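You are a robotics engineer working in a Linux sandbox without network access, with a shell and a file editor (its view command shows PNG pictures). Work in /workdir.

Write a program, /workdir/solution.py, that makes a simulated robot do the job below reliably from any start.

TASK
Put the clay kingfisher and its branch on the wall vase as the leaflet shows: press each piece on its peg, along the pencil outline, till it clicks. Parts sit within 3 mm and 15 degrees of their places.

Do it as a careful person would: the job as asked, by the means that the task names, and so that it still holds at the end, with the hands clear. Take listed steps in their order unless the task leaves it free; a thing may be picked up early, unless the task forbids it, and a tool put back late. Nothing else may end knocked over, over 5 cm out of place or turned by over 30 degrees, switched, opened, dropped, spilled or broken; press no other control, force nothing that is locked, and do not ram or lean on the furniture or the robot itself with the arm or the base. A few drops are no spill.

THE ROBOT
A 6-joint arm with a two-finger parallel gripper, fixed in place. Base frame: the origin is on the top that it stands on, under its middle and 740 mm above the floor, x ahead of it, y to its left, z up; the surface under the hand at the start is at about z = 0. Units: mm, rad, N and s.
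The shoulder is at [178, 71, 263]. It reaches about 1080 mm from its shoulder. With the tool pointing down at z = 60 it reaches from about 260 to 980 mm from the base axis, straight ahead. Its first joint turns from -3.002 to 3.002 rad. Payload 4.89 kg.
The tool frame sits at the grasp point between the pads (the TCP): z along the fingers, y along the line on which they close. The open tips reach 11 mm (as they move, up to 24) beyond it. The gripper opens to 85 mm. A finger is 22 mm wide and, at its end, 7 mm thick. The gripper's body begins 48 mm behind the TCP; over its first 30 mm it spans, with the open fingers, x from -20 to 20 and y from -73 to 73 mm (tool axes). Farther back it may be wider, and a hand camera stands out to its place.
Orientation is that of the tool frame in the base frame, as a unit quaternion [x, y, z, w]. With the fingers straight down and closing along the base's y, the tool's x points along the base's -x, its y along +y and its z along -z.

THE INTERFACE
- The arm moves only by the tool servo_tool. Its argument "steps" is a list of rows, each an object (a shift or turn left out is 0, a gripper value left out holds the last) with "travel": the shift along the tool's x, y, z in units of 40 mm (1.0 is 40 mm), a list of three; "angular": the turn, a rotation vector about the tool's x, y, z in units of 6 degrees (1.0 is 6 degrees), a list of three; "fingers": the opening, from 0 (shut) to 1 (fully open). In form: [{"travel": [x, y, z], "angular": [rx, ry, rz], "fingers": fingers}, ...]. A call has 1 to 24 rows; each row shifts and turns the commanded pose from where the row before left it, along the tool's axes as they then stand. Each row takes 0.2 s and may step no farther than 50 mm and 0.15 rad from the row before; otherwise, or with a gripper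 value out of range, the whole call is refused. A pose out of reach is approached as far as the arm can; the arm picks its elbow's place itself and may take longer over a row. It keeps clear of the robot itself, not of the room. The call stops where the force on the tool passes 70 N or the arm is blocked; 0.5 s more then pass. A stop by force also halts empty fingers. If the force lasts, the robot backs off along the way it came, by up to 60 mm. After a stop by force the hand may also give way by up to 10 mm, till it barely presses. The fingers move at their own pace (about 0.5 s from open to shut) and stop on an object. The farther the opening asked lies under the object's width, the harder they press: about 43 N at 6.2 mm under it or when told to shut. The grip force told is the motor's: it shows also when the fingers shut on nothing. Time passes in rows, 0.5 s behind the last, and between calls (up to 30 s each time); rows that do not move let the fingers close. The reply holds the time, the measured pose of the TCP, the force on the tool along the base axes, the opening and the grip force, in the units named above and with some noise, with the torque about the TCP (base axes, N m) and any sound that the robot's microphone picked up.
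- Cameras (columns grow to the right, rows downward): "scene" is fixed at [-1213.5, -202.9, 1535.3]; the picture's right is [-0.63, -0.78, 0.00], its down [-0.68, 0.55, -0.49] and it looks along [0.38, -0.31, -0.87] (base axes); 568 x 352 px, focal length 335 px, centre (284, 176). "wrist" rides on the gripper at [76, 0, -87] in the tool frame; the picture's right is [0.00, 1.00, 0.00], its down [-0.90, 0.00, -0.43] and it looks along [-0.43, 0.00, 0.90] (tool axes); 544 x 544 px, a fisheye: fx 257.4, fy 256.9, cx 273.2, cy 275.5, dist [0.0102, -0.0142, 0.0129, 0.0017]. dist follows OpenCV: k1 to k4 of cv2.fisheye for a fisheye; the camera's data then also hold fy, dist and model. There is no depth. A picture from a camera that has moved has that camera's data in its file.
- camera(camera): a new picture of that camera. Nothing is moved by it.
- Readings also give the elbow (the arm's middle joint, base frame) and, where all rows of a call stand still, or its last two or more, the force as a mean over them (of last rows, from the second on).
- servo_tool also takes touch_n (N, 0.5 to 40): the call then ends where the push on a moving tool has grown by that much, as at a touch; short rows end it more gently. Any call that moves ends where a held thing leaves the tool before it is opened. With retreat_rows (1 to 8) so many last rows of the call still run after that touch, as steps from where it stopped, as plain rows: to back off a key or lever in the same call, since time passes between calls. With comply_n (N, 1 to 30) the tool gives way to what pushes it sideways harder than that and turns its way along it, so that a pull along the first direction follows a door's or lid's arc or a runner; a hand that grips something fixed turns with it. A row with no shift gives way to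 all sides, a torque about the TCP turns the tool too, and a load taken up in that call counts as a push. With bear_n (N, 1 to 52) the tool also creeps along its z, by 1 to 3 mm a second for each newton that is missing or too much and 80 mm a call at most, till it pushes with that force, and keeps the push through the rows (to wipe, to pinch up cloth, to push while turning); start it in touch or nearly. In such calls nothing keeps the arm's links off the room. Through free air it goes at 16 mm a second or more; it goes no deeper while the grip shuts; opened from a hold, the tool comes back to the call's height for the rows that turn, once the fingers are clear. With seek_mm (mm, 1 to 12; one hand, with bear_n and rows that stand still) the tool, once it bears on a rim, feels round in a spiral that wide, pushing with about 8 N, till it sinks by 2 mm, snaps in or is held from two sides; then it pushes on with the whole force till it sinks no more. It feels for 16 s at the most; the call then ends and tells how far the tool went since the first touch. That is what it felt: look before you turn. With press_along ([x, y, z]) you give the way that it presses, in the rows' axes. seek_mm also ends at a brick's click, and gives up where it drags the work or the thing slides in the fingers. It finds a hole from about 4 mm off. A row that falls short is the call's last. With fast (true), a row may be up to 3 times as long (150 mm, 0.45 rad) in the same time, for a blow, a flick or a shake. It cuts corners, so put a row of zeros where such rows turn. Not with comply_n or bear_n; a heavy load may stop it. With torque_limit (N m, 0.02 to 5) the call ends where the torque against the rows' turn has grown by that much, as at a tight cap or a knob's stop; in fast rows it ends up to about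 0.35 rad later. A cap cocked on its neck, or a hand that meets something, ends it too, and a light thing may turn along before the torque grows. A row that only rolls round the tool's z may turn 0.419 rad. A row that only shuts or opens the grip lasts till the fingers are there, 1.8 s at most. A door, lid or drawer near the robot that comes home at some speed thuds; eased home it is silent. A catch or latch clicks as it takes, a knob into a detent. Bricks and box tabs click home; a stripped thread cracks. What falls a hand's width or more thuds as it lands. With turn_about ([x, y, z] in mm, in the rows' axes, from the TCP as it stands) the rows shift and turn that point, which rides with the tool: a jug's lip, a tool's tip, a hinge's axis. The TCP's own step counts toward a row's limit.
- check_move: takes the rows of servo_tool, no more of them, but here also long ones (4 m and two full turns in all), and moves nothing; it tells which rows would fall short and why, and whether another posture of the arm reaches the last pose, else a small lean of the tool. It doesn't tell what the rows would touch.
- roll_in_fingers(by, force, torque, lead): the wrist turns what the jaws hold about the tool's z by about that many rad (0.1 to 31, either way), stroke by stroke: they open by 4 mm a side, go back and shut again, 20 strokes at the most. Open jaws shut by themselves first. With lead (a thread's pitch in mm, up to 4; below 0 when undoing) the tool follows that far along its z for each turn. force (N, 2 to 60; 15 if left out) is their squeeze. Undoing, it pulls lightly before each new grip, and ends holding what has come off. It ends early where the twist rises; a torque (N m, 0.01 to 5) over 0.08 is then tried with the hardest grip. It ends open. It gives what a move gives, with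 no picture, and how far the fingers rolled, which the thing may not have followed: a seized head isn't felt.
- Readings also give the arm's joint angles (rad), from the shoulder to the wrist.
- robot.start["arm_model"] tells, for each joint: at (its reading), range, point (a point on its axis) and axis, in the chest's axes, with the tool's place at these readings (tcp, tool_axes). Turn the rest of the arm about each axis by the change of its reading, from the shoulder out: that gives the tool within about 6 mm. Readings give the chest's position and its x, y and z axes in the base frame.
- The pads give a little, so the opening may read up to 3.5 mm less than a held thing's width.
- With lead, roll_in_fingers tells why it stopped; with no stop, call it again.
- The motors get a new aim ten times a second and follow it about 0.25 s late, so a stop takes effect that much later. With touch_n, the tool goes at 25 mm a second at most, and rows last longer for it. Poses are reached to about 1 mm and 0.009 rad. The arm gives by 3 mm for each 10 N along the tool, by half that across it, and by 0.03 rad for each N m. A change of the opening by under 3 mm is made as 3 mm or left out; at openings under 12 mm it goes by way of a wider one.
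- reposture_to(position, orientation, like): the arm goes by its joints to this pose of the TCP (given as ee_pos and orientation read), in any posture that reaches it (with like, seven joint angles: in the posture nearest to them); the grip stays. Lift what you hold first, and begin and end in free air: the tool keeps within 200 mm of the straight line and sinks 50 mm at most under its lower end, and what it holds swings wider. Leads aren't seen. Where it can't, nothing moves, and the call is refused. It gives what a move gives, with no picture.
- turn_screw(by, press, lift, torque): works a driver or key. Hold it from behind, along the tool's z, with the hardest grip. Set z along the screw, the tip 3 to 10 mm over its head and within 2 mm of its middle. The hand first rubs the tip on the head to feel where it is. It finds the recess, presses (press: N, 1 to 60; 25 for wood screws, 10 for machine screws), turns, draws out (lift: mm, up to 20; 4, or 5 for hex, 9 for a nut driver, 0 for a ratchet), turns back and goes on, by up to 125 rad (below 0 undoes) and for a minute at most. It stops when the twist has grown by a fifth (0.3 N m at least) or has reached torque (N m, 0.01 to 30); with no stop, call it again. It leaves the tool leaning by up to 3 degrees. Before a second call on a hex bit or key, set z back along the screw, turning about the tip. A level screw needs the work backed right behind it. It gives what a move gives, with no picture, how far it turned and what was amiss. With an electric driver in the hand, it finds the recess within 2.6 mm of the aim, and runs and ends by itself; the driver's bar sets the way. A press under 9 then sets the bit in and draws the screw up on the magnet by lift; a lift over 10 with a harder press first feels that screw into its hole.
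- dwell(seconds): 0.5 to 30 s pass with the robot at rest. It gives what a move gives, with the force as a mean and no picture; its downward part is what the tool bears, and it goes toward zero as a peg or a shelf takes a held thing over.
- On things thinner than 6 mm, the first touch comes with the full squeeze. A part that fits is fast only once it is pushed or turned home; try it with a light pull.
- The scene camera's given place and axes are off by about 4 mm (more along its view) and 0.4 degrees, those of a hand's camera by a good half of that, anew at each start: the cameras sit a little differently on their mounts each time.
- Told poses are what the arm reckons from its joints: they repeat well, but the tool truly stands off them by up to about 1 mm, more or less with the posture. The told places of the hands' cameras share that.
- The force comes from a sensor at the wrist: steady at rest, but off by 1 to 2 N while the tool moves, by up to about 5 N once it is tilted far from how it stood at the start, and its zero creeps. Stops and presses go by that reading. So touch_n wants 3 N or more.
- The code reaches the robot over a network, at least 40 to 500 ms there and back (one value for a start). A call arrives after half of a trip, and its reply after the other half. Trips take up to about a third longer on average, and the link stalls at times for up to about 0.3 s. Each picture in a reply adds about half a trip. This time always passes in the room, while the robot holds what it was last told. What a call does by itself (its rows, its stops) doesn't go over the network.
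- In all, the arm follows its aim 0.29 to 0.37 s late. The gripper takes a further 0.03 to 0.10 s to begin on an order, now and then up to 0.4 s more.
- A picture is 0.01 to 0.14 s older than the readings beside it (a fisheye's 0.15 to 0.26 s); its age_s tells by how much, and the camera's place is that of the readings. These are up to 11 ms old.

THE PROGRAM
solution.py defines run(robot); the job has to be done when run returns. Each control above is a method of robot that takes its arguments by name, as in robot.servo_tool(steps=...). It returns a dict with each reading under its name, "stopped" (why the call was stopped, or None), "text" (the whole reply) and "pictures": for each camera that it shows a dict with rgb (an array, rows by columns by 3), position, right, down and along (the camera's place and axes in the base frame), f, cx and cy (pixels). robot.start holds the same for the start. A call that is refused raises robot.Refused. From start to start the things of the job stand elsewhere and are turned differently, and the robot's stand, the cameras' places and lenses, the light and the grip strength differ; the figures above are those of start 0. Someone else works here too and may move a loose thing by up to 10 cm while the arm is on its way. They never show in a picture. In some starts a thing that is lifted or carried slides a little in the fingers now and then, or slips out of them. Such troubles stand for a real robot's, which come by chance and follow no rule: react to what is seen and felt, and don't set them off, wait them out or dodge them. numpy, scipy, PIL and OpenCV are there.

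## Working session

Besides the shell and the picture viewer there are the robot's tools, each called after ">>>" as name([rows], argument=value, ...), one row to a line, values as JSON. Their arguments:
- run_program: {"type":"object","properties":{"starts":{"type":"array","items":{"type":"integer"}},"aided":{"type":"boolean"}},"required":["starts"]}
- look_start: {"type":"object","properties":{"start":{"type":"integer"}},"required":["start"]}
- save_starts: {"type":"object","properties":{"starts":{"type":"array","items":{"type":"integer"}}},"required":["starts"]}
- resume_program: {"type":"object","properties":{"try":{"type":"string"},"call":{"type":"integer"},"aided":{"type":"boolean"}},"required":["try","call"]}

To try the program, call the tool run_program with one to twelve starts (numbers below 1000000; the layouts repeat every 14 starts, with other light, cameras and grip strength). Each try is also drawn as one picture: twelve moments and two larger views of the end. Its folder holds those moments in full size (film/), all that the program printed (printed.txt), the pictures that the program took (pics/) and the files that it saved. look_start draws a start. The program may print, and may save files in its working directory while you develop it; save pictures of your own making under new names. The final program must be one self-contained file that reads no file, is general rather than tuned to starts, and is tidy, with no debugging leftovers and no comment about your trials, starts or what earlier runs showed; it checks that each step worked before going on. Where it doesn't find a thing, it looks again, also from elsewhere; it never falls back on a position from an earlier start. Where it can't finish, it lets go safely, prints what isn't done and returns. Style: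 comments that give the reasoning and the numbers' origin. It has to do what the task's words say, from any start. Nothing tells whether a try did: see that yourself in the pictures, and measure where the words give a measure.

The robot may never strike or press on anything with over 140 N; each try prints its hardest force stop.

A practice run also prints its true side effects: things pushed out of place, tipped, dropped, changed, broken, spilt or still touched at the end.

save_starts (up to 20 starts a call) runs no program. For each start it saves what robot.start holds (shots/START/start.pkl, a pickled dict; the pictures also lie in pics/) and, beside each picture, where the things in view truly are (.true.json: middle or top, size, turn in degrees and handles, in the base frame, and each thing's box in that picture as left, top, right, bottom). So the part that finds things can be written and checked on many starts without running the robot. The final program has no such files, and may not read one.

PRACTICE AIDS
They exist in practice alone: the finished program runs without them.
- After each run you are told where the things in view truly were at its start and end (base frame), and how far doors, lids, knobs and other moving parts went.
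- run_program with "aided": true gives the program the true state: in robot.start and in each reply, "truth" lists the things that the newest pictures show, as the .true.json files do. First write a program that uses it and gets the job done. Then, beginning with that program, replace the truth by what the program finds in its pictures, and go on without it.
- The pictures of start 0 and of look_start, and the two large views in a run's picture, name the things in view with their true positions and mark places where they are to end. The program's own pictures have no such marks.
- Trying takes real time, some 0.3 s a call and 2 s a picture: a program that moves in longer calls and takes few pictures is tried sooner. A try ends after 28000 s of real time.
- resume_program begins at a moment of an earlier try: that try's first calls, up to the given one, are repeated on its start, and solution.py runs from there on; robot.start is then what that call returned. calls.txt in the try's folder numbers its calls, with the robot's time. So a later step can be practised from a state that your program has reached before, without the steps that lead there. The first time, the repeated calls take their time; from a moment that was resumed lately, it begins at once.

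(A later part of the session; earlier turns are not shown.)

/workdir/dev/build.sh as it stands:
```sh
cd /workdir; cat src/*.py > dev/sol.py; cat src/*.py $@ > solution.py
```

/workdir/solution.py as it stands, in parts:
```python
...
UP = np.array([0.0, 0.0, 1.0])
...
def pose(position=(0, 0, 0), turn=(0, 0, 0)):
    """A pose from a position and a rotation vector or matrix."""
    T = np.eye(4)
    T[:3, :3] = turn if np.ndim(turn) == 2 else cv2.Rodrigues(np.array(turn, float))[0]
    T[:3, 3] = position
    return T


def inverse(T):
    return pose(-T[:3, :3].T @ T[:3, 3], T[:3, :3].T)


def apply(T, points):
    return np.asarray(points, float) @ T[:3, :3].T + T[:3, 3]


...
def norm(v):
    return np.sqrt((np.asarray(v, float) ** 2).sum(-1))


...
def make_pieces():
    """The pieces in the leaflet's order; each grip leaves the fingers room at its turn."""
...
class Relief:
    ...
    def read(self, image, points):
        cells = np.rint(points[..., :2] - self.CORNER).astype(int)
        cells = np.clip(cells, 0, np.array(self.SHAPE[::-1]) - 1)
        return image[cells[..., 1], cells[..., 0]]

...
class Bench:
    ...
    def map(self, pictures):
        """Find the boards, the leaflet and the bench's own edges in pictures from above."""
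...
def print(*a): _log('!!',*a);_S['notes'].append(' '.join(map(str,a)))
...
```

```bash
cd /workdir; grep -B42 "body: its hole" runs/020_start32/log.txt | grep -v "pic " | cut -c1-190; echo; grep -B5 -A3 "wing: the arm didn" runs/020_start42/log.txt | cut -c1-300; echo; grep -B12 "beak: the jaws" runs/020_start51/log.txt | cut -c1-150
```

```text
  merit 0.23 [0.22, -0.01, -0.06, -0.02]
      155.4 9  [ 186.5 -370.3  117.8] F [-0. -0.  0.] gap 85.1  
measure body
      159.0 8  [ 212.2 -444.3   68.9] F [-0.  0.  1.] gap 85.1  
      162.2 7  [ 210.3 -371.8   50.9] F [-1. -1. -0.] gap 85.1  
      165.1 8  [ 274.  -407.9   50.6] F [-1. -0.  0.] gap 85.1  
  merit 0.76 [0.81, 0.65, 0.85]
  located [ 249.4 -378.2    6. ] tilt 0 yaw 41 ('err', array([-0.6, -0.2, -2. ]), 0, 41.0)
      167.9 2  [ 274.  -407.8   50.6] F [-1. -1.  0.] gap 63.8  
      172.5 19  [ 247.9 -376.6   47.7] F [-1. -1.  0.] gap 63.8  
      174.2 5  [ 248.  -376.7   36. ] F [-1. -0. -0.] gap 63.8  
      176.2 6 {'touch_n': 8} [ 248.6 -376.5   22.3] F [ 0. -1.  0.] gap 63.8  
      177.5 2  [ 248.6 -376.5   22.5] F [-0. -1.  0.] gap 50.2  
      179.0 4  [ 248.7 -376.3   42.7] F [ 0. -1. -1.] gap 50.2  
  took width 49.9 gap 50.2 hold 0.75 tilt 0 held [-0.   1.9 22.5] [137. 117.   0.]
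line_up body
      182.8 15  [ 343.2 -357.5   79.7] F [-2. -0. -1.] gap 50.2  
      186.4 14  [ 419.  -325.3   97.6] F [-1. -0. -1.] gap 50.2  
  inhand 1.0697792863122533 [0.71 0.61 0.48 0.31 0.55] [-0.3  1.  -0.1] [-0.  0.  0.]
  vase [ 0.1 -0.2  0. ] [0. 0. 0.] 0.88
      188.7 6  [ 451.7 -303.5   84.3] F [-0.  0.  0.] gap 50.2  
      190.0 3  [ 451.7 -303.6   82.3] F [0. 1. 1.] gap 50.2  
      191.8 5 {'touch_n': 6} [ 452.4 -304.3   76.4] F [-1. -0.  0.] gap 50.2  
      193.1 3  [ 451.8 -303.1   75.4] F [ 0.  1. -0.] gap 50.2  
      194.4 3  [ 451.5 -304.5   75.9] F [-0. -0. -0.] gap 50.2  
      195.8 3  [ 452.1 -303.3   75.7] F [-1. -0. -0.] gap 50.2  
      197.1 3  [ 451.1 -303.6   75.5] F [-1. -0. -0.] gap 50.2  
      198.5 7 {'touch_n': 4} [ 451.5 -303.4   73.9] F [-0.  1.  1.] gap 50.2  stopped in row 4: the force on the tool changed by as much as was aske
      200.4 6 {'bear_n': 8} [ 451.8 -303.5   73.3] F [-1.  2.  7.] gap 50.2  
      202.0 4  [ 451.4 -303.5   73.4] F [1. 2. 4.] gap 50.2  
      203.5 4  [ 451.4 -303.4   73.4] F [-0.  0.  0.] gap 50.2  
  push 8  [-0.4  0.1  5.3] [ 0. -0. -0.] -> [-0.5  0.   4.8] [ 0. -0. -0.] 0
      220.9 6 {'bear_n': 20, 'seek_mm': 4} [ 452.4 -304.7   73. ] F [1. 0. 4.] gap 50.2 ['the tool went since the first touch: [0.9, -1.4, 0.0]'] 
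      222.4 4  [ 452.3 -304.7   73.1] F [3. 2. 2.] gap 50.2  
      223.9 4  [ 452.3 -304.7   73.1] F [2. 2. 3.] gap 50.2  
      225.5 4  [ 452.4 -304.6   73.1] F [ 0.  0. -0.] gap 50.2  
  push 20 {'seek_mm': 4} [-0.5  0.   4.8] [ 0. -0. -0.] -> [1.  0.  4.5] [0. 0. 0.] 0
!! body: its hole didn't find the peg

measure wing
      515.6 2  [ 615.5 -390.8  110. ] F [-1.  0.  0.] gap 85.2  
      520.3 14  [ 356.  -329.7   94. ] F [-1.  0. -0.] gap 85.2  
      523.4 13  [ 229.  -212.2   82. ] F [-1.  0.  0.] gap 85.2 ["out of reach, approached as far as the arm can: row 10 (row 10: the arm would meet the robot's body; short by 3.0 mm and 0.0 rad)"] 
      posture [ -1.41 135.87  61.     0.     0.     1.2 ] [-1.414, -0.024, 0.0, 2.784, 2.761, 1.571, 1.201]
!! wing: the arm didn't arrive (out of reach)
recover wing
      525.2 4  [ 229.2 -212.4   82. ] F [-1.  0.  0.] gap 85.2  
      527.4 6  [ 229.1 -211.9  107. ] F [-1.  1. -0.] gap 85.2  

      333.1 9  [344.3 -12.9  63.3] F [0. 0. 0.] gap 85.1  
    pic 32 False
  merit 0.85 [0.8, 0.81, 0.8]
  located [378.1 -78.6  18. ] tilt 0 yaw -75 ('err', array([-0.7, -0. ,  0. ]), 0, -75.0)
      336.1 2  [344.4 -12.9  63.3] F [0. 0. 0.] gap 27.5  
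      341.1 21  [ 466.  -112.2   62.8] F [ 0.  1. -0.] gap 27.5  
      345.8 20  [375.5 -70.   63.9] F [ 0.  1. -1.] gap 27.5  
      347.6 5  [376.4 -69.2  51.2] F [-0.  1.  0.] gap 27.5  
      349.5 6 {'touch_n': 8} [376.5 -69.5  37.8] F [0. 0. 0.] gap 27.5  
      350.8 2  [375.7 -70.   37.8] F [0. 0. 1.] gap 0.0  
      352.1 2  [375.7 -70.   37.8] F [0. 0. 1.] gap 28.1  
      354.1 6  [375.8 -69.4  65.8] F [ 0.  1. -0.] gap 28.1  
!! beak: the jaws didn't close on it as they should
```

View /workdir/runs/020_start32/film.png

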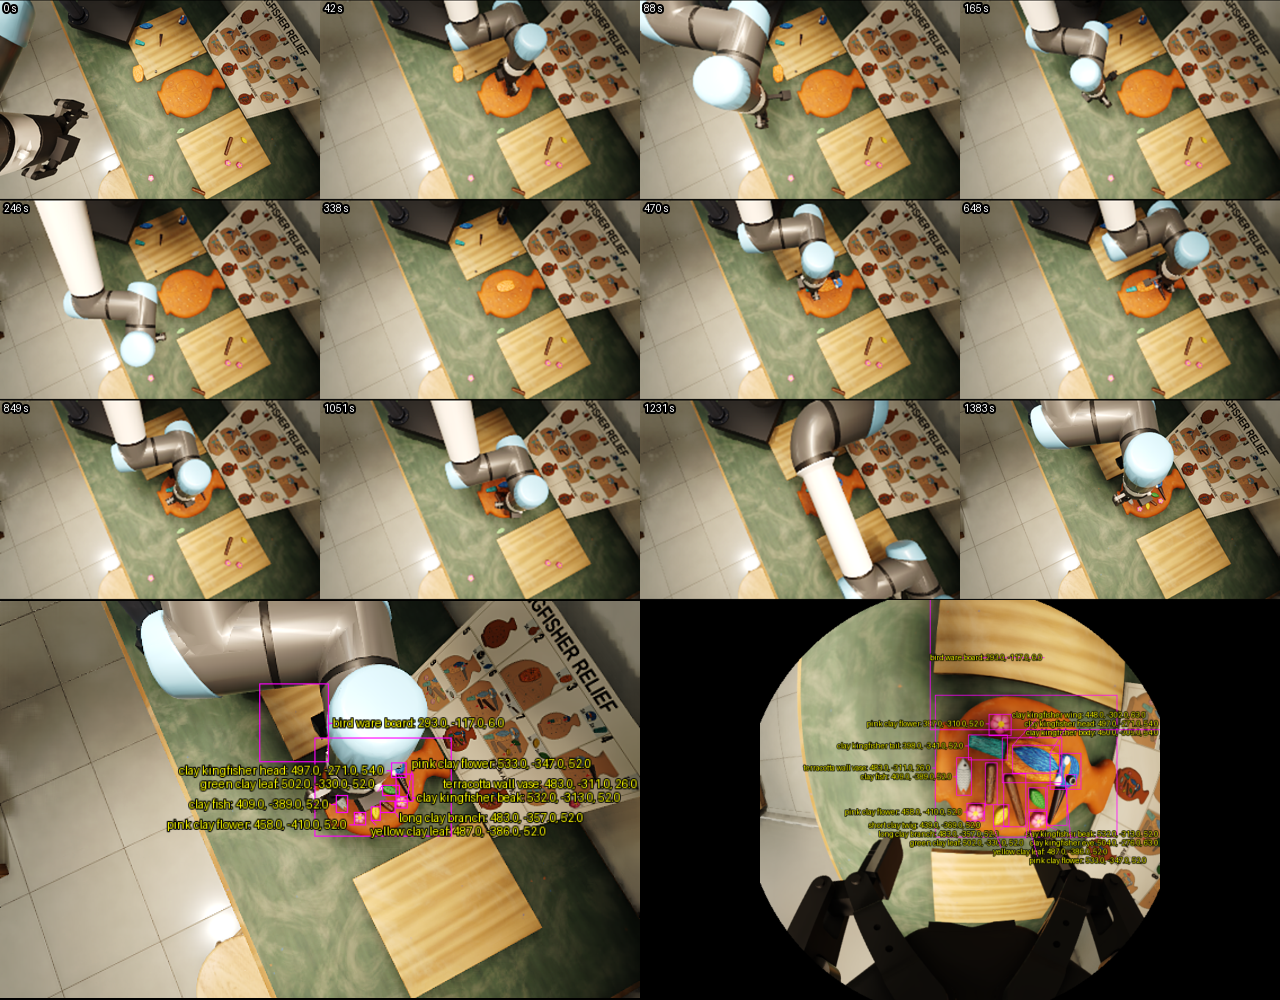

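```bash
cd /workdir && bash dev/build.sh && grep -c "truth\|pickle\|open(" solution.py; grep -n -i "#.*\(start [0-9]\|trial\|earlier run\|tried before\|practice\)" solution.py; python3 - <<'E'
import ast,re
s=open('/workdir/solution.py').read();t=ast.parse(s)
names=[n.name for n in ast.walk(t) if isinstance(n,(ast.FunctionDef,ast.ClassDef))]
names+=[x.id for n in t.body if isinstance(n,ast.Assign) for g in n.targets for x in ast.walk(g) if isinstance(x,ast.Name)]
print('unused',[n for n in names if len(re.findall(r'\b'+n+r'\b',s))<2], max(map(len,s.splitlines())))
E
cp solution.py dev/final_v1.py
```

```text
0
unused [] 100
```

>>> run_program(starts=[7000,7001,7002,7003,7004,7005,7006])

```text
start 7000: the program ran to its end; ended at 1203 s after 643 calls; force stops 0; side effects: none; picture: runs/021_start7000/film.png
truly, at the start (base frame, mm): terracotta wall vase middle [601.0, -425.0, 26.0], turned -45.0 degrees; clay kingfisher body middle [462.0, -267.0, 20.0], turned -8.0 degrees; clay kingfisher tail middle [415.0, -414.0, 12.0], turned 129.0 degrees; clay kingfisher head middle [492.0, -105.0, 20.0], turned 112.0 degrees; clay kingfisher beak middle [380.0, -223.0, 18.0], turned -75.0 degrees; clay kingfisher wing middle [294.0, -171.0, 18.0], turned 89.0 degrees; clay kingfisher eye middle [431.0, -202.0, 18.0], turned 9.0 degrees; long clay branch middle [627.0, -853.0, 6.0], turned 51.0 degrees; short clay twig middle [549.0, -739.0, 6.0], turned 165.0 degrees; green clay leaf middle [462.0, -632.0, 6.0], turned -11.0 degrees; clay fish middle [374.0, -478.0, 6.0], turned -111.0 degrees; pink clay flower middle [698.0, -567.0, 18.0], turned 65.0 degrees; bird ware board middle [400.0, -223.0, 6.0], turned -45.0 degrees; kingfisher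 leaflet middle [788.0, -237.0, 133.0], turned -45.0 degrees
truly, at the end (base frame, mm): terracotta wall vase middle [600.0, -424.0, 26.0], turned -45.0 degrees; clay kingfisher body middle [567.0, -421.0, 54.0], turned -44.0 degrees; clay kingfisher tail middle [517.0, -459.0, 52.0], turned -45.0 degrees; clay kingfisher head middle [612.0, -383.0, 54.0], turned -44.0 degrees; clay kingfisher beak middle [649.0, -424.0, 52.0], turned -45.0 degrees; clay kingfisher wing middle [564.0, -417.0, 63.0], turned -44.0 degrees; clay kingfisher eye middle [619.0, -388.0, 63.0], turned -14.0 degrees; long clay branch middle [603.0, -470.0, 52.0], turned -45.0 degrees; short clay twig middle [559.0, -485.0, 52.0], turned -45.0 degrees; green clay leaf middle [620.0, -443.0, 52.0], turned -45.0 degrees; yellow clay leaf middle [608.0, -499.0, 52.0], turned -45.0 degrees; clay fish middle [530.0, -506.0, 52.0], turned -45.0 degrees; pink clay flower middle [504.0, -429.0, 52.0], turned 99.0 degrees; pink clay flower middle [651.0, -458.0, 52.0], turned 28.0 degrees; pink clay flower middle [579.0, -524.0, 52.0], turned 171.0 degrees; foliage ware board middle [803.0, -626.0, 6.0], turned -45.0 degrees
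beak: the jaws didn't close on it as they should
All pieces have clicked home.

start 7001: the program ran to its end; ended at 1106 s after 644 calls; force stops 0; side effects: none; picture: runs/021_start7001/film.png
truly, at the start (base frame, mm): terracotta wall vase middle [696.0, -244.0, 26.0], turned -42.0 degrees; clay kingfisher body middle [365.0, -177.0, 15.0], turned 115.0 degrees; clay kingfisher tail middle [506.0, -140.0, 18.0], turned -1.0 degrees; clay kingfisher head middle [494.0, 90.0, 20.0], turned 21.0 degrees; clay kingfisher beak middle [486.0, -46.0, 18.0], turned -75.0 degrees; clay kingfisher wing middle [632.0, 62.0, 16.0], turned -8.0 degrees; clay kingfisher eye middle [403.0, 17.0, 18.0], turned 140.0 degrees; long clay branch middle [817.0, -519.0, 18.0], turned -33.0 degrees; green clay leaf middle [847.0, -595.0, 18.0], turned 56.0 degrees; yellow clay leaf middle [705.0, -574.0, 6.0], turned 148.0 degrees; clay fish middle [591.0, -7.0, 18.0], turned 91.0 degrees; pink clay flower middle [516.0, -412.0, 6.0], turned -80.0 degrees; pink clay flower middle [738.0, -485.0, 18.0], turned 179.0 degrees; pink clay flower middle [881.0, -476.0, 18.0], turned -85.0 degrees; bird ware board middle [506.0, -46.0, 6.0], turned -45.0 degrees
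truly, at the end (base frame, mm): terracotta wall vase middle [693.0, -243.0, 26.0], turned -42.0 degrees; clay kingfisher body middle [660.0, -241.0, 54.0], turned -42.0 degrees; clay kingfisher tail middle [612.0, -282.0, 52.0], turned -41.0 degrees; clay kingfisher head middle [703.0, -201.0, 54.0], turned -41.0 degrees; clay kingfisher beak middle [743.0, -240.0, 52.0], turned -41.0 degrees; clay kingfisher wing middle [657.0, -237.0, 63.0], turned -41.0 degrees; clay kingfisher eye middle [710.0, -206.0, 63.0], turned -85.0 degrees; long clay branch middle [698.0, -289.0, 52.0], turned -42.0 degrees; short clay twig middle [656.0, -305.0, 52.0], turned -42.0 degrees; green clay leaf middle [714.0, -260.0, 52.0], turned -42.0 degrees; yellow clay leaf middle [705.0, -317.0, 52.0], turned -41.0 degrees; clay fish middle [627.0, -328.0, 52.0], turned -42.0 degrees; pink clay flower middle [598.0, -253.0, 52.0], turned -42.0 degrees; pink clay flower middle [746.0, -274.0, 52.0], turned -42.0 degrees; pink clay flower middle [678.0, -344.0, 52.0], turned -114.0 degrees; foliage ware board middle [893.0, -443.0, 6.0], turned -46.0 degrees
All pieces have clicked home.

start 7002: the program ran to its end; ended at 1213 s after 660 calls; force stops 0; side effects: none; picture: runs/021_start7002/film.png
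truly, at the start (base frame, mm): terracotta wall vase middle [572.0, 126.0, 26.0], turned 1.0 degrees; clay kingfisher body middle [343.0, -27.0, 20.0], turned -136.0 degrees; clay kingfisher tail middle [230.0, -5.0, 18.0], turned 13.0 degrees; clay kingfisher head middle [502.0, -55.0, 8.0], turned 4.0 degrees; clay kingfisher beak middle [276.0, 111.0, 18.0], turned -30.0 degrees; clay kingfisher wing middle [311.0, 185.0, 18.0], turned -32.0 degrees; clay kingfisher eye middle [439.0, 233.0, 6.0], turned -165.0 degrees; long clay branch middle [770.0, -97.0, 6.0], turned 0.0 degrees; green clay leaf middle [948.0, 128.0, 18.0], turned 88.0 degrees; yellow clay leaf middle [572.0, -91.0, 6.0], turned 139.0 degrees; clay fish middle [263.0, 282.0, 18.0], turned -67.0 degrees; pink clay flower middle [875.0, 82.0, 18.0], turned -108.0 degrees; pink clay flower middle [712.0, 155.0, 11.0], turned -3.0 degrees; kingfisher leaflet middle [575.0, 389.0, 133.0], turned 0.0 degrees; bird ware board middle [290.0, 125.0, 6.0], turned 0.0 degrees
truly, at the end (base frame, mm): terracotta wall vase middle [571.0, 127.0, 26.0], turned 1.0 degrees; clay kingfisher body middle [545.0, 105.0, 54.0], turned 1.0 degrees; clay kingfisher tail middle [538.0, 42.0, 52.0], turned 1.0 degrees; clay kingfisher head middle [550.0, 163.0, 54.0], turned 1.0 degrees; clay kingfisher beak middle [606.0, 162.0, 52.0], turned 2.0 degrees; clay kingfisher wing middle [541.0, 106.0, 63.0], turned 1.0 degrees; clay kingfisher eye middle [559.0, 165.0, 63.0], turned -80.0 degrees; long clay branch middle [606.0, 96.0, 52.0], turned 1.0 degrees; short clay twig middle [586.0, 55.0, 52.0], turned 1.0 degrees; green clay leaf middle [598.0, 127.0, 52.0], turned 0.0 degrees; yellow clay leaf middle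 [630.0, 79.0, 52.0], turned 1.0 degrees; clay fish middle [580.0, 19.0, 52.0], turned 0.0 degrees; pink clay flower middle [507.0, 54.0, 52.0], turned -72.0 degrees; pink clay flower middle [631.0, 138.0, 52.0], turned -72.0 degrees; pink clay flower middle [628.0, 41.0, 52.0], turned -144.0 degrees; foliage ware board middle [860.0, 125.0, 6.0], turned 0.0 degrees
All pieces have clicked home.

start 7003: the program ran to its end; ended at 1203 s after 692 calls; force stops 0; side effects: none; picture: runs/021_start7003/film.png
truly, at the start (base frame, mm): terracotta wall vase middle [625.0, -166.0, 26.0], turned -43.0 degrees; clay kingfisher body middle [530.0, 114.0, 20.0], turned 85.0 degrees; clay kingfisher tail middle [311.0, -36.0, 18.0], turned 138.0 degrees; clay kingfisher head middle [331.0, 75.0, 20.0], turned 18.0 degrees; clay kingfisher beak middle [415.0, 25.0, 18.0], turned -75.0 degrees; clay kingfisher wing middle [400.0, 160.0, 18.0], turned -100.0 degrees; clay kingfisher eye middle [494.0, -358.0, 6.0], turned 162.0 degrees; long clay branch middle [686.0, -622.0, 6.0], turned 132.0 degrees; short clay twig middle [852.0, -472.0, 18.0], turned 33.0 degrees; green clay leaf middle [711.0, -432.0, 18.0], turned -82.0 degrees; yellow clay leaf middle [804.0, -325.0, 18.0], turned -167.0 degrees; clay fish middle [342.0, -127.0, 13.0], turned -132.0 degrees; pink clay flower middle [922.0, -379.0, 18.0], turned 138.0 degrees; pink clay flower middle [818.0, -188.0, 6.0], turned -52.0 degrees; pink clay flower middle [929.0, -309.0, 18.0], turned -112.0 degrees; bird ware board middle [435.0, 25.0, 6.0], turned -45.0 degrees
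truly, at the end (base frame, mm): terracotta wall vase middle [625.0, -166.0, 26.0], turned -43.0 degrees; clay kingfisher body middle [592.0, -164.0, 54.0], turned -43.0 degrees; clay kingfisher tail middle [543.0, -204.0, 52.0], turned -42.0 degrees; clay kingfisher head middle [635.0, -125.0, 54.0], turned -42.0 degrees; clay kingfisher beak middle [674.0, -164.0, 52.0], turned -43.0 degrees; clay kingfisher wing middle [589.0, -160.0, 63.0], turned -42.0 degrees; clay kingfisher eye middle [643.0, -129.0, 63.0], turned -32.0 degrees; long clay branch middle [630.0, -212.0, 52.0], turned -43.0 degrees; short clay twig middle [587.0, -228.0, 52.0], turned -43.0 degrees; green clay leaf middle [645.0, -184.0, 52.0], turned -43.0 degrees; yellow clay leaf middle [635.0, -240.0, 52.0], turned -42.0 degrees; clay fish middle [558.0, -250.0, 52.0], turned -43.0 degrees; pink clay flower middle [609.0, -266.0, 52.0], turned 29.0 degrees; pink clay flower middle [678.0, -198.0, 52.0], turned 29.0 degrees; pink clay flower middle [529.0, -175.0, 52.0], turned -44.0 degrees; bird ware board middle [435.0, 25.0, 6.0], turned -45.0 degrees
All pieces have clicked home.

start 7004: the program ran to its end; ended at 1357 s after 725 calls; force stops 0; side effects: none; picture: runs/021_start7004/film.png
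truly, at the start (base frame, mm): terracotta wall vase middle [483.0, -310.0, 26.0], turned -48.0 degrees; clay kingfisher body middle [227.0, -309.0, 15.0], turned 34.0 degrees; clay kingfisher tail middle [183.0, -160.0, 18.0], turned 98.0 degrees; clay kingfisher head middle [344.0, 21.0, 20.0], turned -97.0 degrees; clay kingfisher beak middle [274.0, -116.0, 18.0], turned -75.0 degrees; clay kingfisher wing middle [182.0, -69.0, 18.0], turned -55.0 degrees; clay kingfisher eye middle [303.0, -273.0, 18.0], turned -173.0 degrees; short clay twig middle [639.0, -706.0, 13.0], turned 176.0 degrees; green clay leaf middle [495.0, -495.0, 6.0], turned -85.0 degrees; clay fish middle [450.0, -131.0, 18.0], turned -137.0 degrees
truly, at the end (base frame, mm): terracotta wall vase middle [484.0, -310.0, 26.0], turned -48.0 degrees; clay kingfisher body middle [450.0, -305.0, 54.0], turned -48.0 degrees; clay kingfisher tail middle [398.0, -340.0, 52.0], turned -48.0 degrees; clay kingfisher head middle [497.0, -270.0, 54.0], turned -48.0 degrees; clay kingfisher beak middle [533.0, -313.0, 52.0], turned -48.0 degrees; clay kingfisher wing middle [448.0, -301.0, 63.0], turned -47.0 degrees; clay kingfisher eye middle [504.0, -275.0, 63.0], turned 18.0 degrees; long clay branch middle [484.0, -356.0, 52.0], turned -47.0 degrees; short clay twig middle [439.0, -368.0, 52.0], turned -48.0 degrees; green clay leaf middle [502.0, -329.0, 52.0], turned -48.0 degrees; yellow clay leaf middle [487.0, -385.0, 52.0], turned -47.0 degrees; clay fish middle [409.0, -388.0, 52.0], turned -48.0 degrees; pink clay flower middle [458.0, -409.0, 52.0], turned 23.0 degrees; pink clay flower middle [387.0, -310.0, 52.0], turned -49.0 degrees; pink clay flower middle [532.0, -347.0, 52.0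], turned -121.0 degrees; bird ware board middle [293.0, -117.0, 6.0], turned -45.0 degrees
All pieces have clicked home.

start 7005: the program ran to its end; ended at 973 s after 575 calls; force stops 0; side effects: none; picture: runs/021_start7005/film.png
truly, at the start (base frame, mm): terracotta wall vase middle [713.0, -264.0, 26.0], turned -45.0 degrees; clay kingfisher body middle [501.0, 82.0, 20.0], turned -112.0 degrees; clay kingfisher tail middle [393.0, -167.0, 18.0], turned 175.0 degrees; clay kingfisher head middle [432.0, -7.0, 20.0], turned -50.0 degrees; clay kingfisher beak middle [487.0, -61.0, 18.0], turned -77.0 degrees; clay kingfisher wing middle [535.0, -188.0, 18.0], turned -18.0 degrees; clay kingfisher eye middle [360.0, -63.0, 18.0], turned -88.0 degrees; long clay branch middle [944.0, -551.0, 18.0], turned -23.0 degrees; short clay twig middle [584.0, -573.0, 6.0], turned 90.0 degrees; green clay leaf middle [848.0, -588.0, 18.0], turned -17.0 degrees; yellow clay leaf middle [794.0, -460.0, 18.0], turned 11.0 degrees; clay fish middle [606.0, -142.0, 18.0], turned 1.0 degrees; pink clay flower middle [582.0, -464.0, 6.0], turned 28.0 degrees; pink clay flower middle [809.0, -369.0, 18.0], turned 24.0 degrees; pink clay flower middle [863.0, -416.0, 18.0], turned 32.0 degrees; bird ware board middle [507.0, -62.0, 6.0], turned -47.0 degrees
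truly, at the end (base frame, mm): terracotta wall vase middle [714.0, -264.0, 26.0], turned -44.0 degrees; clay kingfisher body middle [681.0, -261.0, 54.0], turned -44.0 degrees; clay kingfisher tail middle [631.0, -300.0, 52.0], turned -44.0 degrees; clay kingfisher head middle [726.0, -223.0, 54.0], turned -45.0 degrees; clay kingfisher beak middle [764.0, -264.0, 52.0], turned -45.0 degrees; clay kingfisher wing middle [678.0, -257.0, 63.0], turned -44.0 degrees; clay kingfisher eye middle [733.0, -228.0, 63.0], turned 46.0 degrees; long clay branch middle [717.0, -310.0, 52.0], turned -45.0 degrees; short clay twig middle [674.0, -325.0, 52.0], turned -44.0 degrees; green clay leaf middle [734.0, -282.0, 52.0], turned -45.0 degrees; yellow clay leaf middle [722.0, -339.0, 52.0], turned -44.0 degrees; clay fish middle [645.0, -346.0, 52.0], turned -44.0 degrees; pink clay flower middle [619.0, -269.0, 52.0], turned 26.0 degrees; pink clay flower middle [765.0, -297.0, 52.0], turned 170.0 degrees; pink clay flower middle [695.0, -364.0, 52.0], turned 27.0 degrees; foliage ware board middle [909.0, -449.0, 6.0], turned -45.0 degrees
All pieces have clicked home.

start 7006: the program ran to its end; ended at 1351 s after 694 calls; force stops 0; side effects: none; picture: runs/021_start7006/film.png
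truly, at the start (base frame, mm): terracotta wall vase middle [633.0, -171.0, 26.0], turned -43.0 degrees; clay kingfisher body middle [417.0, -117.0, 20.0], turned -152.0 degrees; clay kingfisher tail middle [376.0, 147.0, 18.0], turned 75.0 degrees; clay kingfisher head middle [468.0, -275.0, 8.0], turned 39.0 degrees; clay kingfisher beak middle [415.0, 25.0, 18.0], turned -75.0 degrees; clay kingfisher wing middle [543.0, 123.0, 18.0], turned 152.0 degrees; clay kingfisher eye middle [314.0, 144.0, 6.0], turned 77.0 degrees; long clay branch middle [669.0, -468.0, 13.0], turned -151.0 degrees; short clay twig middle [584.0, -512.0, 6.0], turned 91.0 degrees; green clay leaf middle [754.0, -355.0, 18.0], turned 145.0 degrees; yellow clay leaf middle [892.0, -376.0, 18.0], turned 2.0 degrees; clay fish middle [452.0, -30.0, 18.0], turned -106.0 degrees; pink clay flower middle [988.0, -241.0, 6.0], turned 117.0 degrees; pink clay flower middle [924.0, -288.0, 18.0], turned -156.0 degrees
truly, at the end (base frame, mm): terracotta wall vase middle [630.0, -168.0, 26.0], turned -43.0 degrees; clay kingfisher body middle [597.0, -166.0, 54.0], turned -43.0 degrees; clay kingfisher tail middle [548.0, -207.0, 52.0], turned -42.0 degrees; clay kingfisher head middle [640.0, -127.0, 54.0], turned -43.0 degrees; clay kingfisher beak middle [679.0, -167.0, 52.0], turned -43.0 degrees; clay kingfisher wing middle [594.0, -163.0, 63.0], turned -42.0 degrees; clay kingfisher eye middle [647.0, -132.0, 63.0], turned 62.0 degrees; long clay branch middle [635.0, -215.0, 52.0], turned -43.0 degrees; short clay twig middle [591.0, -230.0, 52.0], turned -42.0 degrees; green clay leaf middle [650.0, -186.0, 52.0], turned -43.0 degrees; yellow clay leaf middle [640.0, -243.0, 52.0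], turned -42.0 degrees; clay fish middle [563.0, -253.0, 52.0], turned -43.0 degrees; pink clay flower middle [614.0, -269.0, 52.0], turned 27.0 degrees; pink clay flower middle [682.0, -200.0, 52.0], turned 172.0 degrees; pink clay flower middle [533.0, -177.0, 52.0], turned 173.0 degrees; bird ware board middle [435.0, 25.0, 6.0], turned -45.0 degrees
eye: the jaws didn't close on it as they should
All pieces have clicked home.
```

>>> run_program(starts=[7007,7008,7009,7010,7011,7012,7013])

```text
start 7007: the program ran to its end; ended at 1360 s after 647 calls; force stops 0; side effects: none; picture: runs/022_start7007/film.png
truly, at the start (base frame, mm): terracotta wall vase middle [565.0, -389.0, 26.0], turned -45.0 degrees; clay kingfisher body middle [328.0, -48.0, 20.0], turned 99.0 degrees; clay kingfisher head middle [386.0, -490.0, 8.0], turned -55.0 degrees; clay kingfisher beak middle [344.0, -187.0, 18.0], turned -75.0 degrees; clay kingfisher wing middle [282.0, -439.0, 6.0], turned -153.0 degrees; clay kingfisher eye middle [426.0, -54.0, 18.0], turned -93.0 degrees; long clay branch middle [438.0, -558.0, 6.0], turned 140.0 degrees; short clay twig middle [651.0, -641.0, 18.0], turned -131.0 degrees; clay fish middle [351.0, -284.0, 18.0], turned -98.0 degrees; pink clay flower middle [588.0, -629.0, 18.0], turned -61.0 degrees
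truly, at the end (base frame, mm): terracotta wall vase middle [565.0, -388.0, 26.0], turned -45.0 degrees; clay kingfisher body middle [531.0, -385.0, 54.0], turned -45.0 degrees; clay kingfisher tail middle [481.0, -423.0, 52.0], turned -45.0 degrees; clay kingfisher head middle [576.0, -348.0, 54.0], turned -45.0 degrees; clay kingfisher beak middle [614.0, -389.0, 52.0], turned -45.0 degrees; clay kingfisher wing middle [528.0, -381.0, 63.0], turned -44.0 degrees; clay kingfisher eye middle [583.0, -352.0, 63.0], turned 141.0 degrees; long clay branch middle [567.0, -435.0, 52.0], turned -45.0 degrees; short clay twig middle [523.0, -449.0, 52.0], turned -44.0 degrees; green clay leaf middle [584.0, -407.0, 52.0], turned -45.0 degrees; yellow clay leaf middle [572.0, -463.0, 52.0], turned -44.0 degrees; clay fish middle [494.0, -470.0, 52.0], turned -45.0 degrees; pink clay flower middle [469.0, -393.0, 52.0], turned 26.0 degrees; pink clay flower middle [544.0, -489.0, 52.0], turned -45.0 degrees; pink clay flower middle [615.0, -422.0, 52.0], turned 173.0 degrees; foliage ware board middle [767.0, -590.0, 6.0], turned -45.0 degrees
head: it has slid in the fingers
All pieces have clicked home.

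start 7008: the program ran to its end; ended at 1257 s after 687 calls; force stops 0; side effects: none; picture: runs/022_start7008/film.png
truly, at the start (base frame, mm): terracotta wall vase middle [603.0, -425.0, 26.0], turned -45.0 degrees; clay kingfisher body middle [347.0, -406.0, 19.0], turned 173.0 degrees; clay kingfisher tail middle [397.0, -323.0, 18.0], turned -156.0 degrees; clay kingfisher head middle [528.0, -282.0, 20.0], turned -131.0 degrees; clay kingfisher beak middle [380.0, -222.0, 18.0], turned -75.0 degrees; clay kingfisher wing middle [487.0, -88.0, 18.0], turned 50.0 degrees; clay kingfisher eye middle [308.0, -499.0, 6.0], turned -121.0 degrees; long clay branch middle [414.0, -587.0, 6.0], turned -83.0 degrees; short clay twig middle [658.0, -645.0, 18.0], turned 13.0 degrees; green clay leaf middle [774.0, -477.0, 18.0], turned 161.0 degrees; yellow clay leaf middle [459.0, -673.0, 6.0], turned -110.0 degrees; clay fish middle [330.0, -141.0, 18.0], turned -19.0 degrees; pink clay flower middle [540.0, -630.0, 6.0], turned 178.0 degrees; pink clay flower middle [617.0, -757.0, 6.0], turned -98.0 degrees; pink clay flower middle [799.0, -735.0, 18.0], turned -24.0 degrees
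truly, at the end (base frame, mm): terracotta wall vase middle [601.0, -423.0, 26.0], turned -45.0 degrees; clay kingfisher body middle [568.0, -420.0, 54.0], turned -45.0 degrees; clay kingfisher tail middle [517.0, -458.0, 52.0], turned -45.0 degrees; clay kingfisher head middle [613.0, -383.0, 54.0], turned -45.0 degrees; clay kingfisher beak middle [650.0, -424.0, 52.0], turned -45.0 degrees; clay kingfisher wing middle [565.0, -416.0, 63.0], turned -45.0 degrees; clay kingfisher eye middle [620.0, -388.0, 63.0], turned 174.0 degrees; long clay branch middle [603.0, -470.0, 52.0], turned -45.0 degrees; short clay twig middle [560.0, -484.0, 52.0], turned -45.0 degrees; green clay leaf middle [620.0, -442.0, 52.0], turned -45.0 degrees; yellow clay leaf middle [608.0, -498.0, 52.0], turned -45.0 degrees; clay fish middle [530.0, -505.0, 52.0], turned -45.0 degrees; pink clay flower middle [580.0, -523.0, 52.0], turned 170.0 degrees; pink clay flower middle [505.0, -428.0, 52.0], turned 25.0 degrees; pink clay flower middle [652.0, -458.0, 52.0], turned -45.0 degrees; foliage ware board middle [803.0, -626.0, 6.0], turned -45.0 degrees
head: the arm didn't arrive (stopped in row 7: the held thing left the tool; the commanded pose is now the measured one)
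tail: it has slid in the fingers
All pieces have clicked home.

start 7009: the program ran to its end; ended at 1351 s after 664 calls; force stops 0; side effects: none; picture: runs/022_start7009/film.png
truly, at the start (base frame, mm): terracotta wall vase middle [601.0, -283.0, 26.0], turned -45.0 degrees; clay kingfisher body middle [373.0, 42.0, 20.0], turned -102.0 degrees; clay kingfisher tail middle [475.0, -103.0, 18.0], turned -173.0 degrees; clay kingfisher head middle [403.0, -192.0, 20.0], turned 177.0 degrees; clay kingfisher beak middle [380.0, -81.0, 18.0], turned -75.0 degrees; clay kingfisher wing middle [579.0, -91.0, 18.0], turned -30.0 degrees; clay kingfisher eye middle [383.0, -247.0, 18.0], turned -125.0 degrees; long clay branch middle [694.0, -652.0, 15.0], turned -170.0 degrees; short clay twig middle [660.0, -559.0, 18.0], turned 60.0 degrees; green clay leaf middle [774.0, -419.0, 18.0], turned -57.0 degrees; yellow clay leaf middle [864.0, -548.0, 18.0], turned -149.0 degrees; clay fish middle [233.0, -267.0, 6.0], turned 82.0 degrees; pink clay flower middle [690.0, -388.0, 6.0], turned 165.0 degrees; pink clay flower middle [860.0, -471.0, 18.0], turned 14.0 degrees; pink clay flower middle [758.0, -580.0, 18.0], turned 2.0 degrees; kingfisher leaflet middle [788.0, -96.0, 133.0], turned -45.0 degrees
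truly, at the end (base frame, mm): terracotta wall vase middle [600.0, -282.0, 26.0], turned -45.0 degrees; clay kingfisher body middle [567.0, -278.0, 54.0], turned -45.0 degrees; clay kingfisher tail middle [517.0, -317.0, 52.0], turned -44.0 degrees; clay kingfisher head middle [612.0, -241.0, 54.0], turned -45.0 degrees; clay kingfisher beak middle [649.0, -282.0, 52.0], turned -46.0 degrees; clay kingfisher wing middle [564.0, -275.0, 63.0], turned -44.0 degrees; clay kingfisher eye middle [619.0, -246.0, 63.0], turned 16.0 degrees; long clay branch middle [603.0, -328.0, 52.0], turned -45.0 degrees; short clay twig middle [559.0, -342.0, 52.0], turned -44.0 degrees; green clay leaf middle [620.0, -300.0, 52.0], turned -45.0 degrees; yellow clay leaf middle [607.0, -357.0, 52.0], turned -46.0 degrees; clay fish middle [530.0, -364.0, 52.0], turned -45.0 degrees; pink clay flower middle [580.0, -382.0, 52.0], turned -45.0 degrees; pink clay flower middle [504.0, -286.0, 52.0], turned 98.0 degrees; pink clay flower middle [650.0, -316.0, 52.0], turned 170.0 degrees; bird ware board middle [400.0, -81.0, 6.0], turned -45.0 degrees
All pieces have clicked home.

start 7010: the program ran to its end; ended at 1048 s after 626 calls; force stops 0; side effects: none; picture: runs/022_start7010/film.png
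truly, at the start (base frame, mm): terracotta wall vase middle [574.0, -319.0, 26.0], turned -43.0 degrees; clay kingfisher body middle [408.0, -457.0, 8.0], turned 69.0 degrees; clay kingfisher tail middle [425.0, -79.0, 18.0], turned 89.0 degrees; clay kingfisher head middle [379.0, 33.0, 20.0], turned 156.0 degrees; clay kingfisher beak middle [344.0, -116.0, 18.0], turned -75.0 degrees; clay kingfisher wing middle [266.0, -469.0, 6.0], turned -134.0 degrees; clay kingfisher eye middle [485.0, -16.0, 18.0], turned -58.0 degrees; long clay branch middle [525.0, -600.0, 6.0], turned -106.0 degrees; short clay twig middle [818.0, -523.0, 18.0], turned 40.0 degrees; yellow clay leaf middle [880.0, -468.0, 18.0], turned 113.0 degrees; clay fish middle [245.0, -55.0, 18.0], turned 5.0 degrees; pink clay flower middle [687.0, -415.0, 18.0], turned -29.0 degrees; pink clay flower middle [750.0, -449.0, 18.0], turned 164.0 degrees; bird ware board middle [364.0, -117.0, 6.0], turned -45.0 degrees
truly, at the end (base frame, mm): terracotta wall vase middle [573.0, -319.0, 26.0], turned -43.0 degrees; clay kingfisher body middle [539.0, -317.0, 54.0], turned -42.0 degrees; clay kingfisher tail middle [490.0, -357.0, 52.0], turned -43.0 degrees; clay kingfisher head middle [583.0, -278.0, 54.0], turned -42.0 degrees; clay kingfisher beak middle [622.0, -317.0, 52.0], turned -42.0 degrees; clay kingfisher wing middle [536.0, -313.0, 63.0], turned -42.0 degrees; clay kingfisher eye middle [590.0, -282.0, 63.0], turned 72.0 degrees; long clay branch middle [577.0, -365.0, 52.0], turned -43.0 degrees; short clay twig middle [534.0, -381.0, 52.0], turned -42.0 degrees; green clay leaf middle [593.0, -336.0, 52.0], turned -44.0 degrees; yellow clay leaf middle [583.0, -393.0, 52.0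], turned -42.0 degrees; clay fish middle [505.0, -403.0, 52.0], turned -43.0 degrees; pink clay flower middle [556.0, -420.0, 52.0], turned -43.0 degrees; pink clay flower middle [624.0, -351.0, 52.0], turned 173.0 degrees; pink clay flower middle [476.0, -327.0, 52.0], turned 174.0 degrees; foliage ware board middle [767.0, -520.0, 6.0], turned -45.0 degrees
head: it wasn't lifted
All pieces have clicked home.

start 7011: the program ran to its end; ended at 1510 s after 821 calls; force stops 0; side effects: none; picture: runs/022_start7011/film.png
truly, at the start (base frame, mm): terracotta wall vase middle [625.0, 74.0, 26.0], turned 0.0 degrees; clay kingfisher body middle [403.0, -48.0, 20.0], turned -152.0 degrees; clay kingfisher tail middle [490.0, -19.0, 11.0], turned 173.0 degrees; clay kingfisher head middle [285.0, 171.0, 20.0], turned 0.0 degrees; clay kingfisher beak middle [326.0, 61.0, 18.0], turned -30.0 degrees; clay kingfisher wing middle [452.0, -229.0, 6.0], turned 138.0 degrees; clay kingfisher eye middle [528.0, -104.0, 6.0], turned -87.0 degrees; long clay branch middle [805.0, 81.0, 18.0], turned 164.0 degrees; green clay leaf middle [913.0, 183.0, 18.0], turned -168.0 degrees; yellow clay leaf middle [998.0, -22.0, 18.0], turned 21.0 degrees; clay fish middle [183.0, 128.0, 6.0], turned 95.0 degrees; pink clay flower middle [872.0, 134.0, 18.0], turned 100.0 degrees; kingfisher leaflet middle [607.0, 346.0, 133.0], turned -1.0 degrees; bird ware board middle [340.0, 75.0, 6.0], turned 0.0 degrees
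truly, at the end (base frame, mm): terracotta wall vase middle [624.0, 75.0, 26.0], turned 0.0 degrees; clay kingfisher body middle [598.0, 53.0, 54.0], turned 0.0 degrees; clay kingfisher tail middle [589.0, -9.0, 52.0], turned 0.0 degrees; clay kingfisher head middle [603.0, 112.0, 54.0], turned 1.0 degrees; clay kingfisher beak middle [659.0, 109.0, 52.0], turned 0.0 degrees; clay kingfisher wing middle [593.0, 54.0, 63.0], turned 1.0 degrees; clay kingfisher eye middle [611.0, 113.0, 63.0], turned -85.0 degrees; long clay branch middle [658.0, 44.0, 52.0], turned 0.0 degrees; short clay twig middle [637.0, 3.0, 52.0], turned 0.0 degrees; green clay leaf middle [650.0, 75.0, 52.0], turned 0.0 degrees; yellow clay leaf middle [682.0, 27.0, 52.0], turned 0.0 degrees; clay fish middle [632.0, -33.0, 52.0], turned 1.0 degrees; pink clay flower middle [680.0, -10.0, 52.0], turned 71.0 degrees; pink clay flower middle [683.0, 87.0, 52.0], turned 144.0 degrees; pink clay flower middle [558.0, 3.0, 52.0], turned 143.0 degrees; foliage ware board middle [899.0, 57.0, 6.0], turned 3.0 degrees
tail: the arm didn't arrive (stopped in row 12: the held thing left the tool; the commanded pose is now the measured one)
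wing: it has slid in the fingers
twig: it has slid in the fingers
branch: it has slid in the fingers
All pieces have clicked home.

start 7012: the program ran to its end; ended at 1261 s after 680 calls; force stops 0; side effects: none; picture: runs/022_start7012/film.png
truly, at the start (base frame, mm): terracotta wall vase middle [498.0, -452.0, 26.0], turned -45.0 degrees; clay kingfisher body middle [182.0, -410.0, 8.0], turned -132.0 degrees; clay kingfisher tail middle [211.0, -200.0, 18.0], turned -4.0 degrees; clay kingfisher head middle [407.0, -324.0, 20.0], turned -94.0 degrees; clay kingfisher beak middle [274.0, -258.0, 18.0], turned -75.0 degrees; clay kingfisher wing middle [286.0, -383.0, 18.0], turned -114.0 degrees; clay kingfisher eye middle [332.0, -128.0, 18.0], turned -126.0 degrees; long clay branch middle [793.0, -635.0, 18.0], turned 82.0 degrees; short clay twig middle [437.0, -731.0, 6.0], turned -26.0 degrees; yellow clay leaf middle [532.0, -872.0, 6.0], turned 35.0 degrees; clay fish middle [319.0, -633.0, 6.0], turned 150.0 degrees; pink clay flower middle [579.0, -601.0, 18.0], turned -8.0 degrees; pink clay flower middle [692.0, -487.0, 18.0], turned -166.0 degrees; bird ware board middle [293.0, -258.0, 6.0], turned -45.0 degrees
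truly, at the end (base frame, mm): terracotta wall vase middle [498.0, -451.0, 26.0], turned -45.0 degrees; clay kingfisher body middle [465.0, -448.0, 54.0], turned -46.0 degrees; clay kingfisher tail middle [414.0, -486.0, 52.0], turned -45.0 degrees; clay kingfisher head middle [510.0, -411.0, 54.0], turned -45.0 degrees; clay kingfisher beak middle [547.0, -452.0, 52.0], turned -45.0 degrees; clay kingfisher wing middle [462.0, -444.0, 63.0], turned -44.0 degrees; clay kingfisher eye middle [517.0, -416.0, 63.0], turned -132.0 degrees; long clay branch middle [500.0, -498.0, 52.0], turned -44.0 degrees; short clay twig middle [457.0, -512.0, 52.0], turned -45.0 degrees; green clay leaf middle [517.0, -470.0, 52.0], turned -46.0 degrees; yellow clay leaf middle [505.0, -526.0, 52.0], turned -45.0 degrees; clay fish middle [427.0, -533.0, 52.0], turned -45.0 degrees; pink clay flower middle [478.0, -552.0, 52.0], turned -43.0 degrees; pink clay flower middle [549.0, -485.0, 52.0], turned 98.0 degrees; pink clay flower middle [401.0, -456.0, 52.0], turned -118.0 degrees; foliage ware board middle [697.0, -661.0, 6.0], turned -45.0 degrees
All pieces have clicked home.

start 7013: the program ran to its end; ended at 1138 s after 622 calls; force stops 0; side effects: none; picture: runs/022_start7013/film.png
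truly, at the start (base frame, mm): terracotta wall vase middle [639.0, -187.0, 26.0], turned -47.0 degrees; clay kingfisher body middle [570.0, 139.0, 16.0], turned -163.0 degrees; clay kingfisher tail middle [415.0, -240.0, 6.0], turned 145.0 degrees; clay kingfisher head middle [561.0, -33.0, 20.0], turned -146.0 degrees; clay kingfisher beak middle [415.0, 25.0, 18.0], turned -75.0 degrees; clay kingfisher wing middle [267.0, -29.0, 18.0], turned 150.0 degrees; clay kingfisher eye middle [407.0, 91.0, 18.0], turned -41.0 degrees; long clay branch middle [774.0, -397.0, 18.0], turned 72.0 degrees; short clay twig middle [872.0, -484.0, 18.0], turned -16.0 degrees; green clay leaf middle [783.0, -510.0, 18.0], turned 46.0 degrees; yellow clay leaf middle [886.0, -422.0, 18.0], turned 51.0 degrees; clay fish middle [442.0, 122.0, 18.0], turned -52.0 degrees; pink clay flower middle [836.0, -262.0, 18.0], turned 28.0 degrees; pink clay flower middle [748.0, -309.0, 18.0], turned -53.0 degrees; pink clay flower middle [791.0, -238.0, 18.0], turned 141.0 degrees
truly, at the end (base frame, mm): terracotta wall vase middle [637.0, -185.0, 26.0], turned -46.0 degrees; clay kingfisher body middle [604.0, -181.0, 54.0], turned -46.0 degrees; clay kingfisher tail middle [553.0, -218.0, 52.0], turned -46.0 degrees; clay kingfisher head middle [650.0, -145.0, 54.0], turned -46.0 degrees; clay kingfisher beak middle [687.0, -186.0, 52.0], turned -46.0 degrees; clay kingfisher wing middle [601.0, -177.0, 63.0], turned -46.0 degrees; clay kingfisher eye middle [657.0, -150.0, 63.0], turned -30.0 degrees; long clay branch middle [639.0, -231.0, 52.0], turned -46.0 degrees; short clay twig middle [595.0, -245.0, 52.0], turned -46.0 degrees; green clay leaf middle [656.0, -204.0,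 52.0], turned -46.0 degrees; yellow clay leaf middle [643.0, -260.0, 52.0], turned -46.0 degrees; clay fish middle [565.0, -265.0, 52.0], turned -46.0 degrees; pink clay flower middle [541.0, -188.0, 52.0], turned 26.0 degrees; pink clay flower middle [614.0, -285.0, 52.0], turned -118.0 degrees; pink clay flower middle [687.0, -220.0, 52.0], turned 169.0 degrees; foliage ware board middle [838.0, -378.0, 6.0], turned -45.0 degrees
All pieces have clicked home.
```

```bash
cd /workdir; ls runs/022_start7010 | head; grep -n -i "left the tool\|thud" runs/02[12]_start*/calls.txt | cut -c1-200 | head; head -c 500 runs/022_start7010/calls.txt; grep -rl "truly" runs/022_start7010 | head -3; cmp solution.py dev/final_v1.py && echo same
cat > /tmp/m.py <<'E'
from ds import *
# vase; body tail head beak wing eye branch twig green yellow fish; 3 flowers  (x y yaw), as reported at the end
D='''7000 600 -424 -45 567 -421 -44 517 -459 -45 612 -383 -44 649 -424 -45 564 -417 -44 619 -388 -14 603 -470 -45 559 -485 -45 620 -443 -45 608 -499 -45 530 -506 -45 504 -429 99 651 -458 28 579 -524 171
7001 693 -243 -42 660 -241 -42 612 -282 -41 703 -201 -41 743 -240 -41 657 -237 -41 710 -206 -85 698 -289 -42 656 -305 -42 714 -260 -42 705 -317 -41 627 -328 -42 598 -253 -42 746 -274 -42 678 -344 -114
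7002 571 127 1 545 105 1 538 42 1 550 163 1 606 162 2 541 106 1 559 165 -80 606 96 1 586 55 1 598 127 0 630 79 1 580 19 0 507 54 -72 631 138 -72 628 41 -144
7003 625 -166 -43 592 -164 -43 543 -204 -42 635 -125 -42 674 -164 -43 589 -160 -42 643 -129 -32 630 -212 -43 587 -228 -43 645 -184 -43 635 -240 -42 558 -250 -43 609 -266 29 678 -198 29 529 -175 -44
7004 484 -310 -48 450 -305 -48 398 -340 -48 497 -270 -48 533 -313 -48 448 -301 -47 504 -275 18 484 -356 -47 439 -368 -48 502 -329 -48 487 -385 -47 409 -388 -48 458 -409 23 387 -310 -49 532 -347 -121
7005 714 -264 -44 681 -261 -44 631 -300 -44 726 -223 -45 764 -264 -45 678 -257 -44 733 -228 46 717 -310 -45 674 -325 -44 734 -282 -45 722 -339 -44 645 -346 -44 619 -269 26 765 -297 170 695 -364 27
7006 630 -168 -43 597 -166 -43 548 -207 -42 640 -127 -43 679 -167 -43 594 -163 -42 647 -132 62 635 -215 -43 591 -230 -42 650 -186 -43 640 -243 -42 563 -253 -43 614 -269 27 682 -200 172 533 -177 173
7007 565 -388 -45 531 -385 -45 481 -423 -45 576 -348 -45 614 -389 -45 528 -381 -44 583 -352 141 567 -435 -45 523 -449 -44 584 -407 -45 572 -463 -44 494 -470 -45 469 -393 26 544 -489 -45 615 -422 173
7008 601 -423 -45 568 -420 -45 517 -458 -45 613 -383 -45 650 -424 -45 565 -416 -45 620 -388 174 603 -470 -45 560 -484 -45 620 -442 -45 608 -498 -45 530 -505 -45 580 -523 170 505 -428 25 652 -458 -45
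7009 600 -282 -45 567 -278 -45 517 -317 -44 612 -241 -45 649 -282 -46 564 -275 -44 619 -246 16 603 -328 -45 559 -342 -44 620 -300 -45 607 -357 -46 530 -364 -45 580 -382 -45 504 -286 98 650 -316 170
7010 573 -319 -43 539 -317 -42 490 -357 -43 583 -278 -42 622 -317 -42 536 -313 -42 590 -282 72 577 -365 -43 534 -381 -42 593 -336 -44 583 -393 -42 505 -403 -43 556 -420 -43 624 -351 173 476 -327 174
7011 624 75 0 598 53 0 589 -9 0 603 112 1 659 109 0 593 54 1 611 113 -85 658 44 0 637 3 0 650 75 0 682 27 0 632 -33 1 680 -10 71 683 87 144 558 3 143
7012 498 -451 -45 465 -448 -46 414 -486 -45 510 -411 -45 547 -452 -45 462 -444 -44 517 -416 -132 500 -498 -44 457 -512 -45 517 -470 -46 505 -526 -45 427 -533 -45 478 -552 -43 549 -485 98 401 -456 -118
7013 637 -185 -46 604 -181 -46 553 -218 -46 650 -145 -46 687 -186 -46 601 -177 -46 657 -150 -30 639 -231 -46 595 -245 -46 656 -204 -46 643 -260 -46 565 -265 -46 541 -188 26 614 -285 -118 687 -220 169'''
P={p.name:p for p in make_pieces()};N='body,tail,head,beak,wing,eye,branch,twig,green leaf,yellow leaf,fish,flower,flower,flower'.split(',')
mid=lambda p:p.seat[:2,3]+(p.outline.max(0)+p.outline.min(0))/2
for l in D.split('\n'):
    v=np.array(l.split()[1:],float).reshape(-1,3);V=inverse(pose([*v[0,:2],0],np.radians(v[0,2])*UP));e=[];a=[]
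    for n,r in zip(N,v[1:]):
        q=apply(V,[*r[:2],0])[:2];e.append(min(norm(q-(p.seat[:2,3] if n=='flower' else mid(p))) for k,p in P.items() if k.endswith(n)))
        m=72 if n=='flower' else 360
        if n!='eye': a.append(abs((r[2]-v[0,2]+m/2)%m-m/2))
    print(l[:4],'%.1f mm %d deg'%(max(e),max(a)),end='; ')
E
dev/py /tmp/m.py
```

```text
calls.txt
film
film.png
pics
printed.txt
solution.py
1 1.3 s servo_tool
2 5.8 s servo_tool
3 5.9 s camera
4 11.7 s servo_tool
5 11.8 s camera
6 18.2 s servo_tool
7 21.6 s servo_tool
8 21.6 s camera
9 23.6 s check_move
10 25.7 s servo_tool
11 25.8 s camera
12 25.9 s check_move
13 30.1 s servo_tool
14 30.2 s camera
15 30.4 s check_move
16 34.9 s servo_tool
17 39.3 s servo_tool
18 43.4 s servo_tool
19 43.5 s camera
20 43.7 s check_move
21 48.9 s servo_tool
22 54.0 s servo_tool
23 58.8 s servo_tool
24 58.8 s camera
25 59.0 s check_move
26 62.5 s servosame
7000 1.8 mm 1 deg; 7001 1.8 mm 1 deg; 7002 3.3 mm 1 deg; 7003 1.3 mm 1 deg; 7004 2.2 mm 1 deg; 7005 2.0 mm 2 deg; 7006 2.2 mm 2 deg; 7007 2.4 mm 2 deg; 7008 2.4 mm 2 deg; 7009 1.6 mm 1 deg; 7010 2.3 mm 1 deg; 7011 2.5 mm 1 deg; 7012 2.4 mm 2 deg; 7013 2.2 mm 1 deg; 
```

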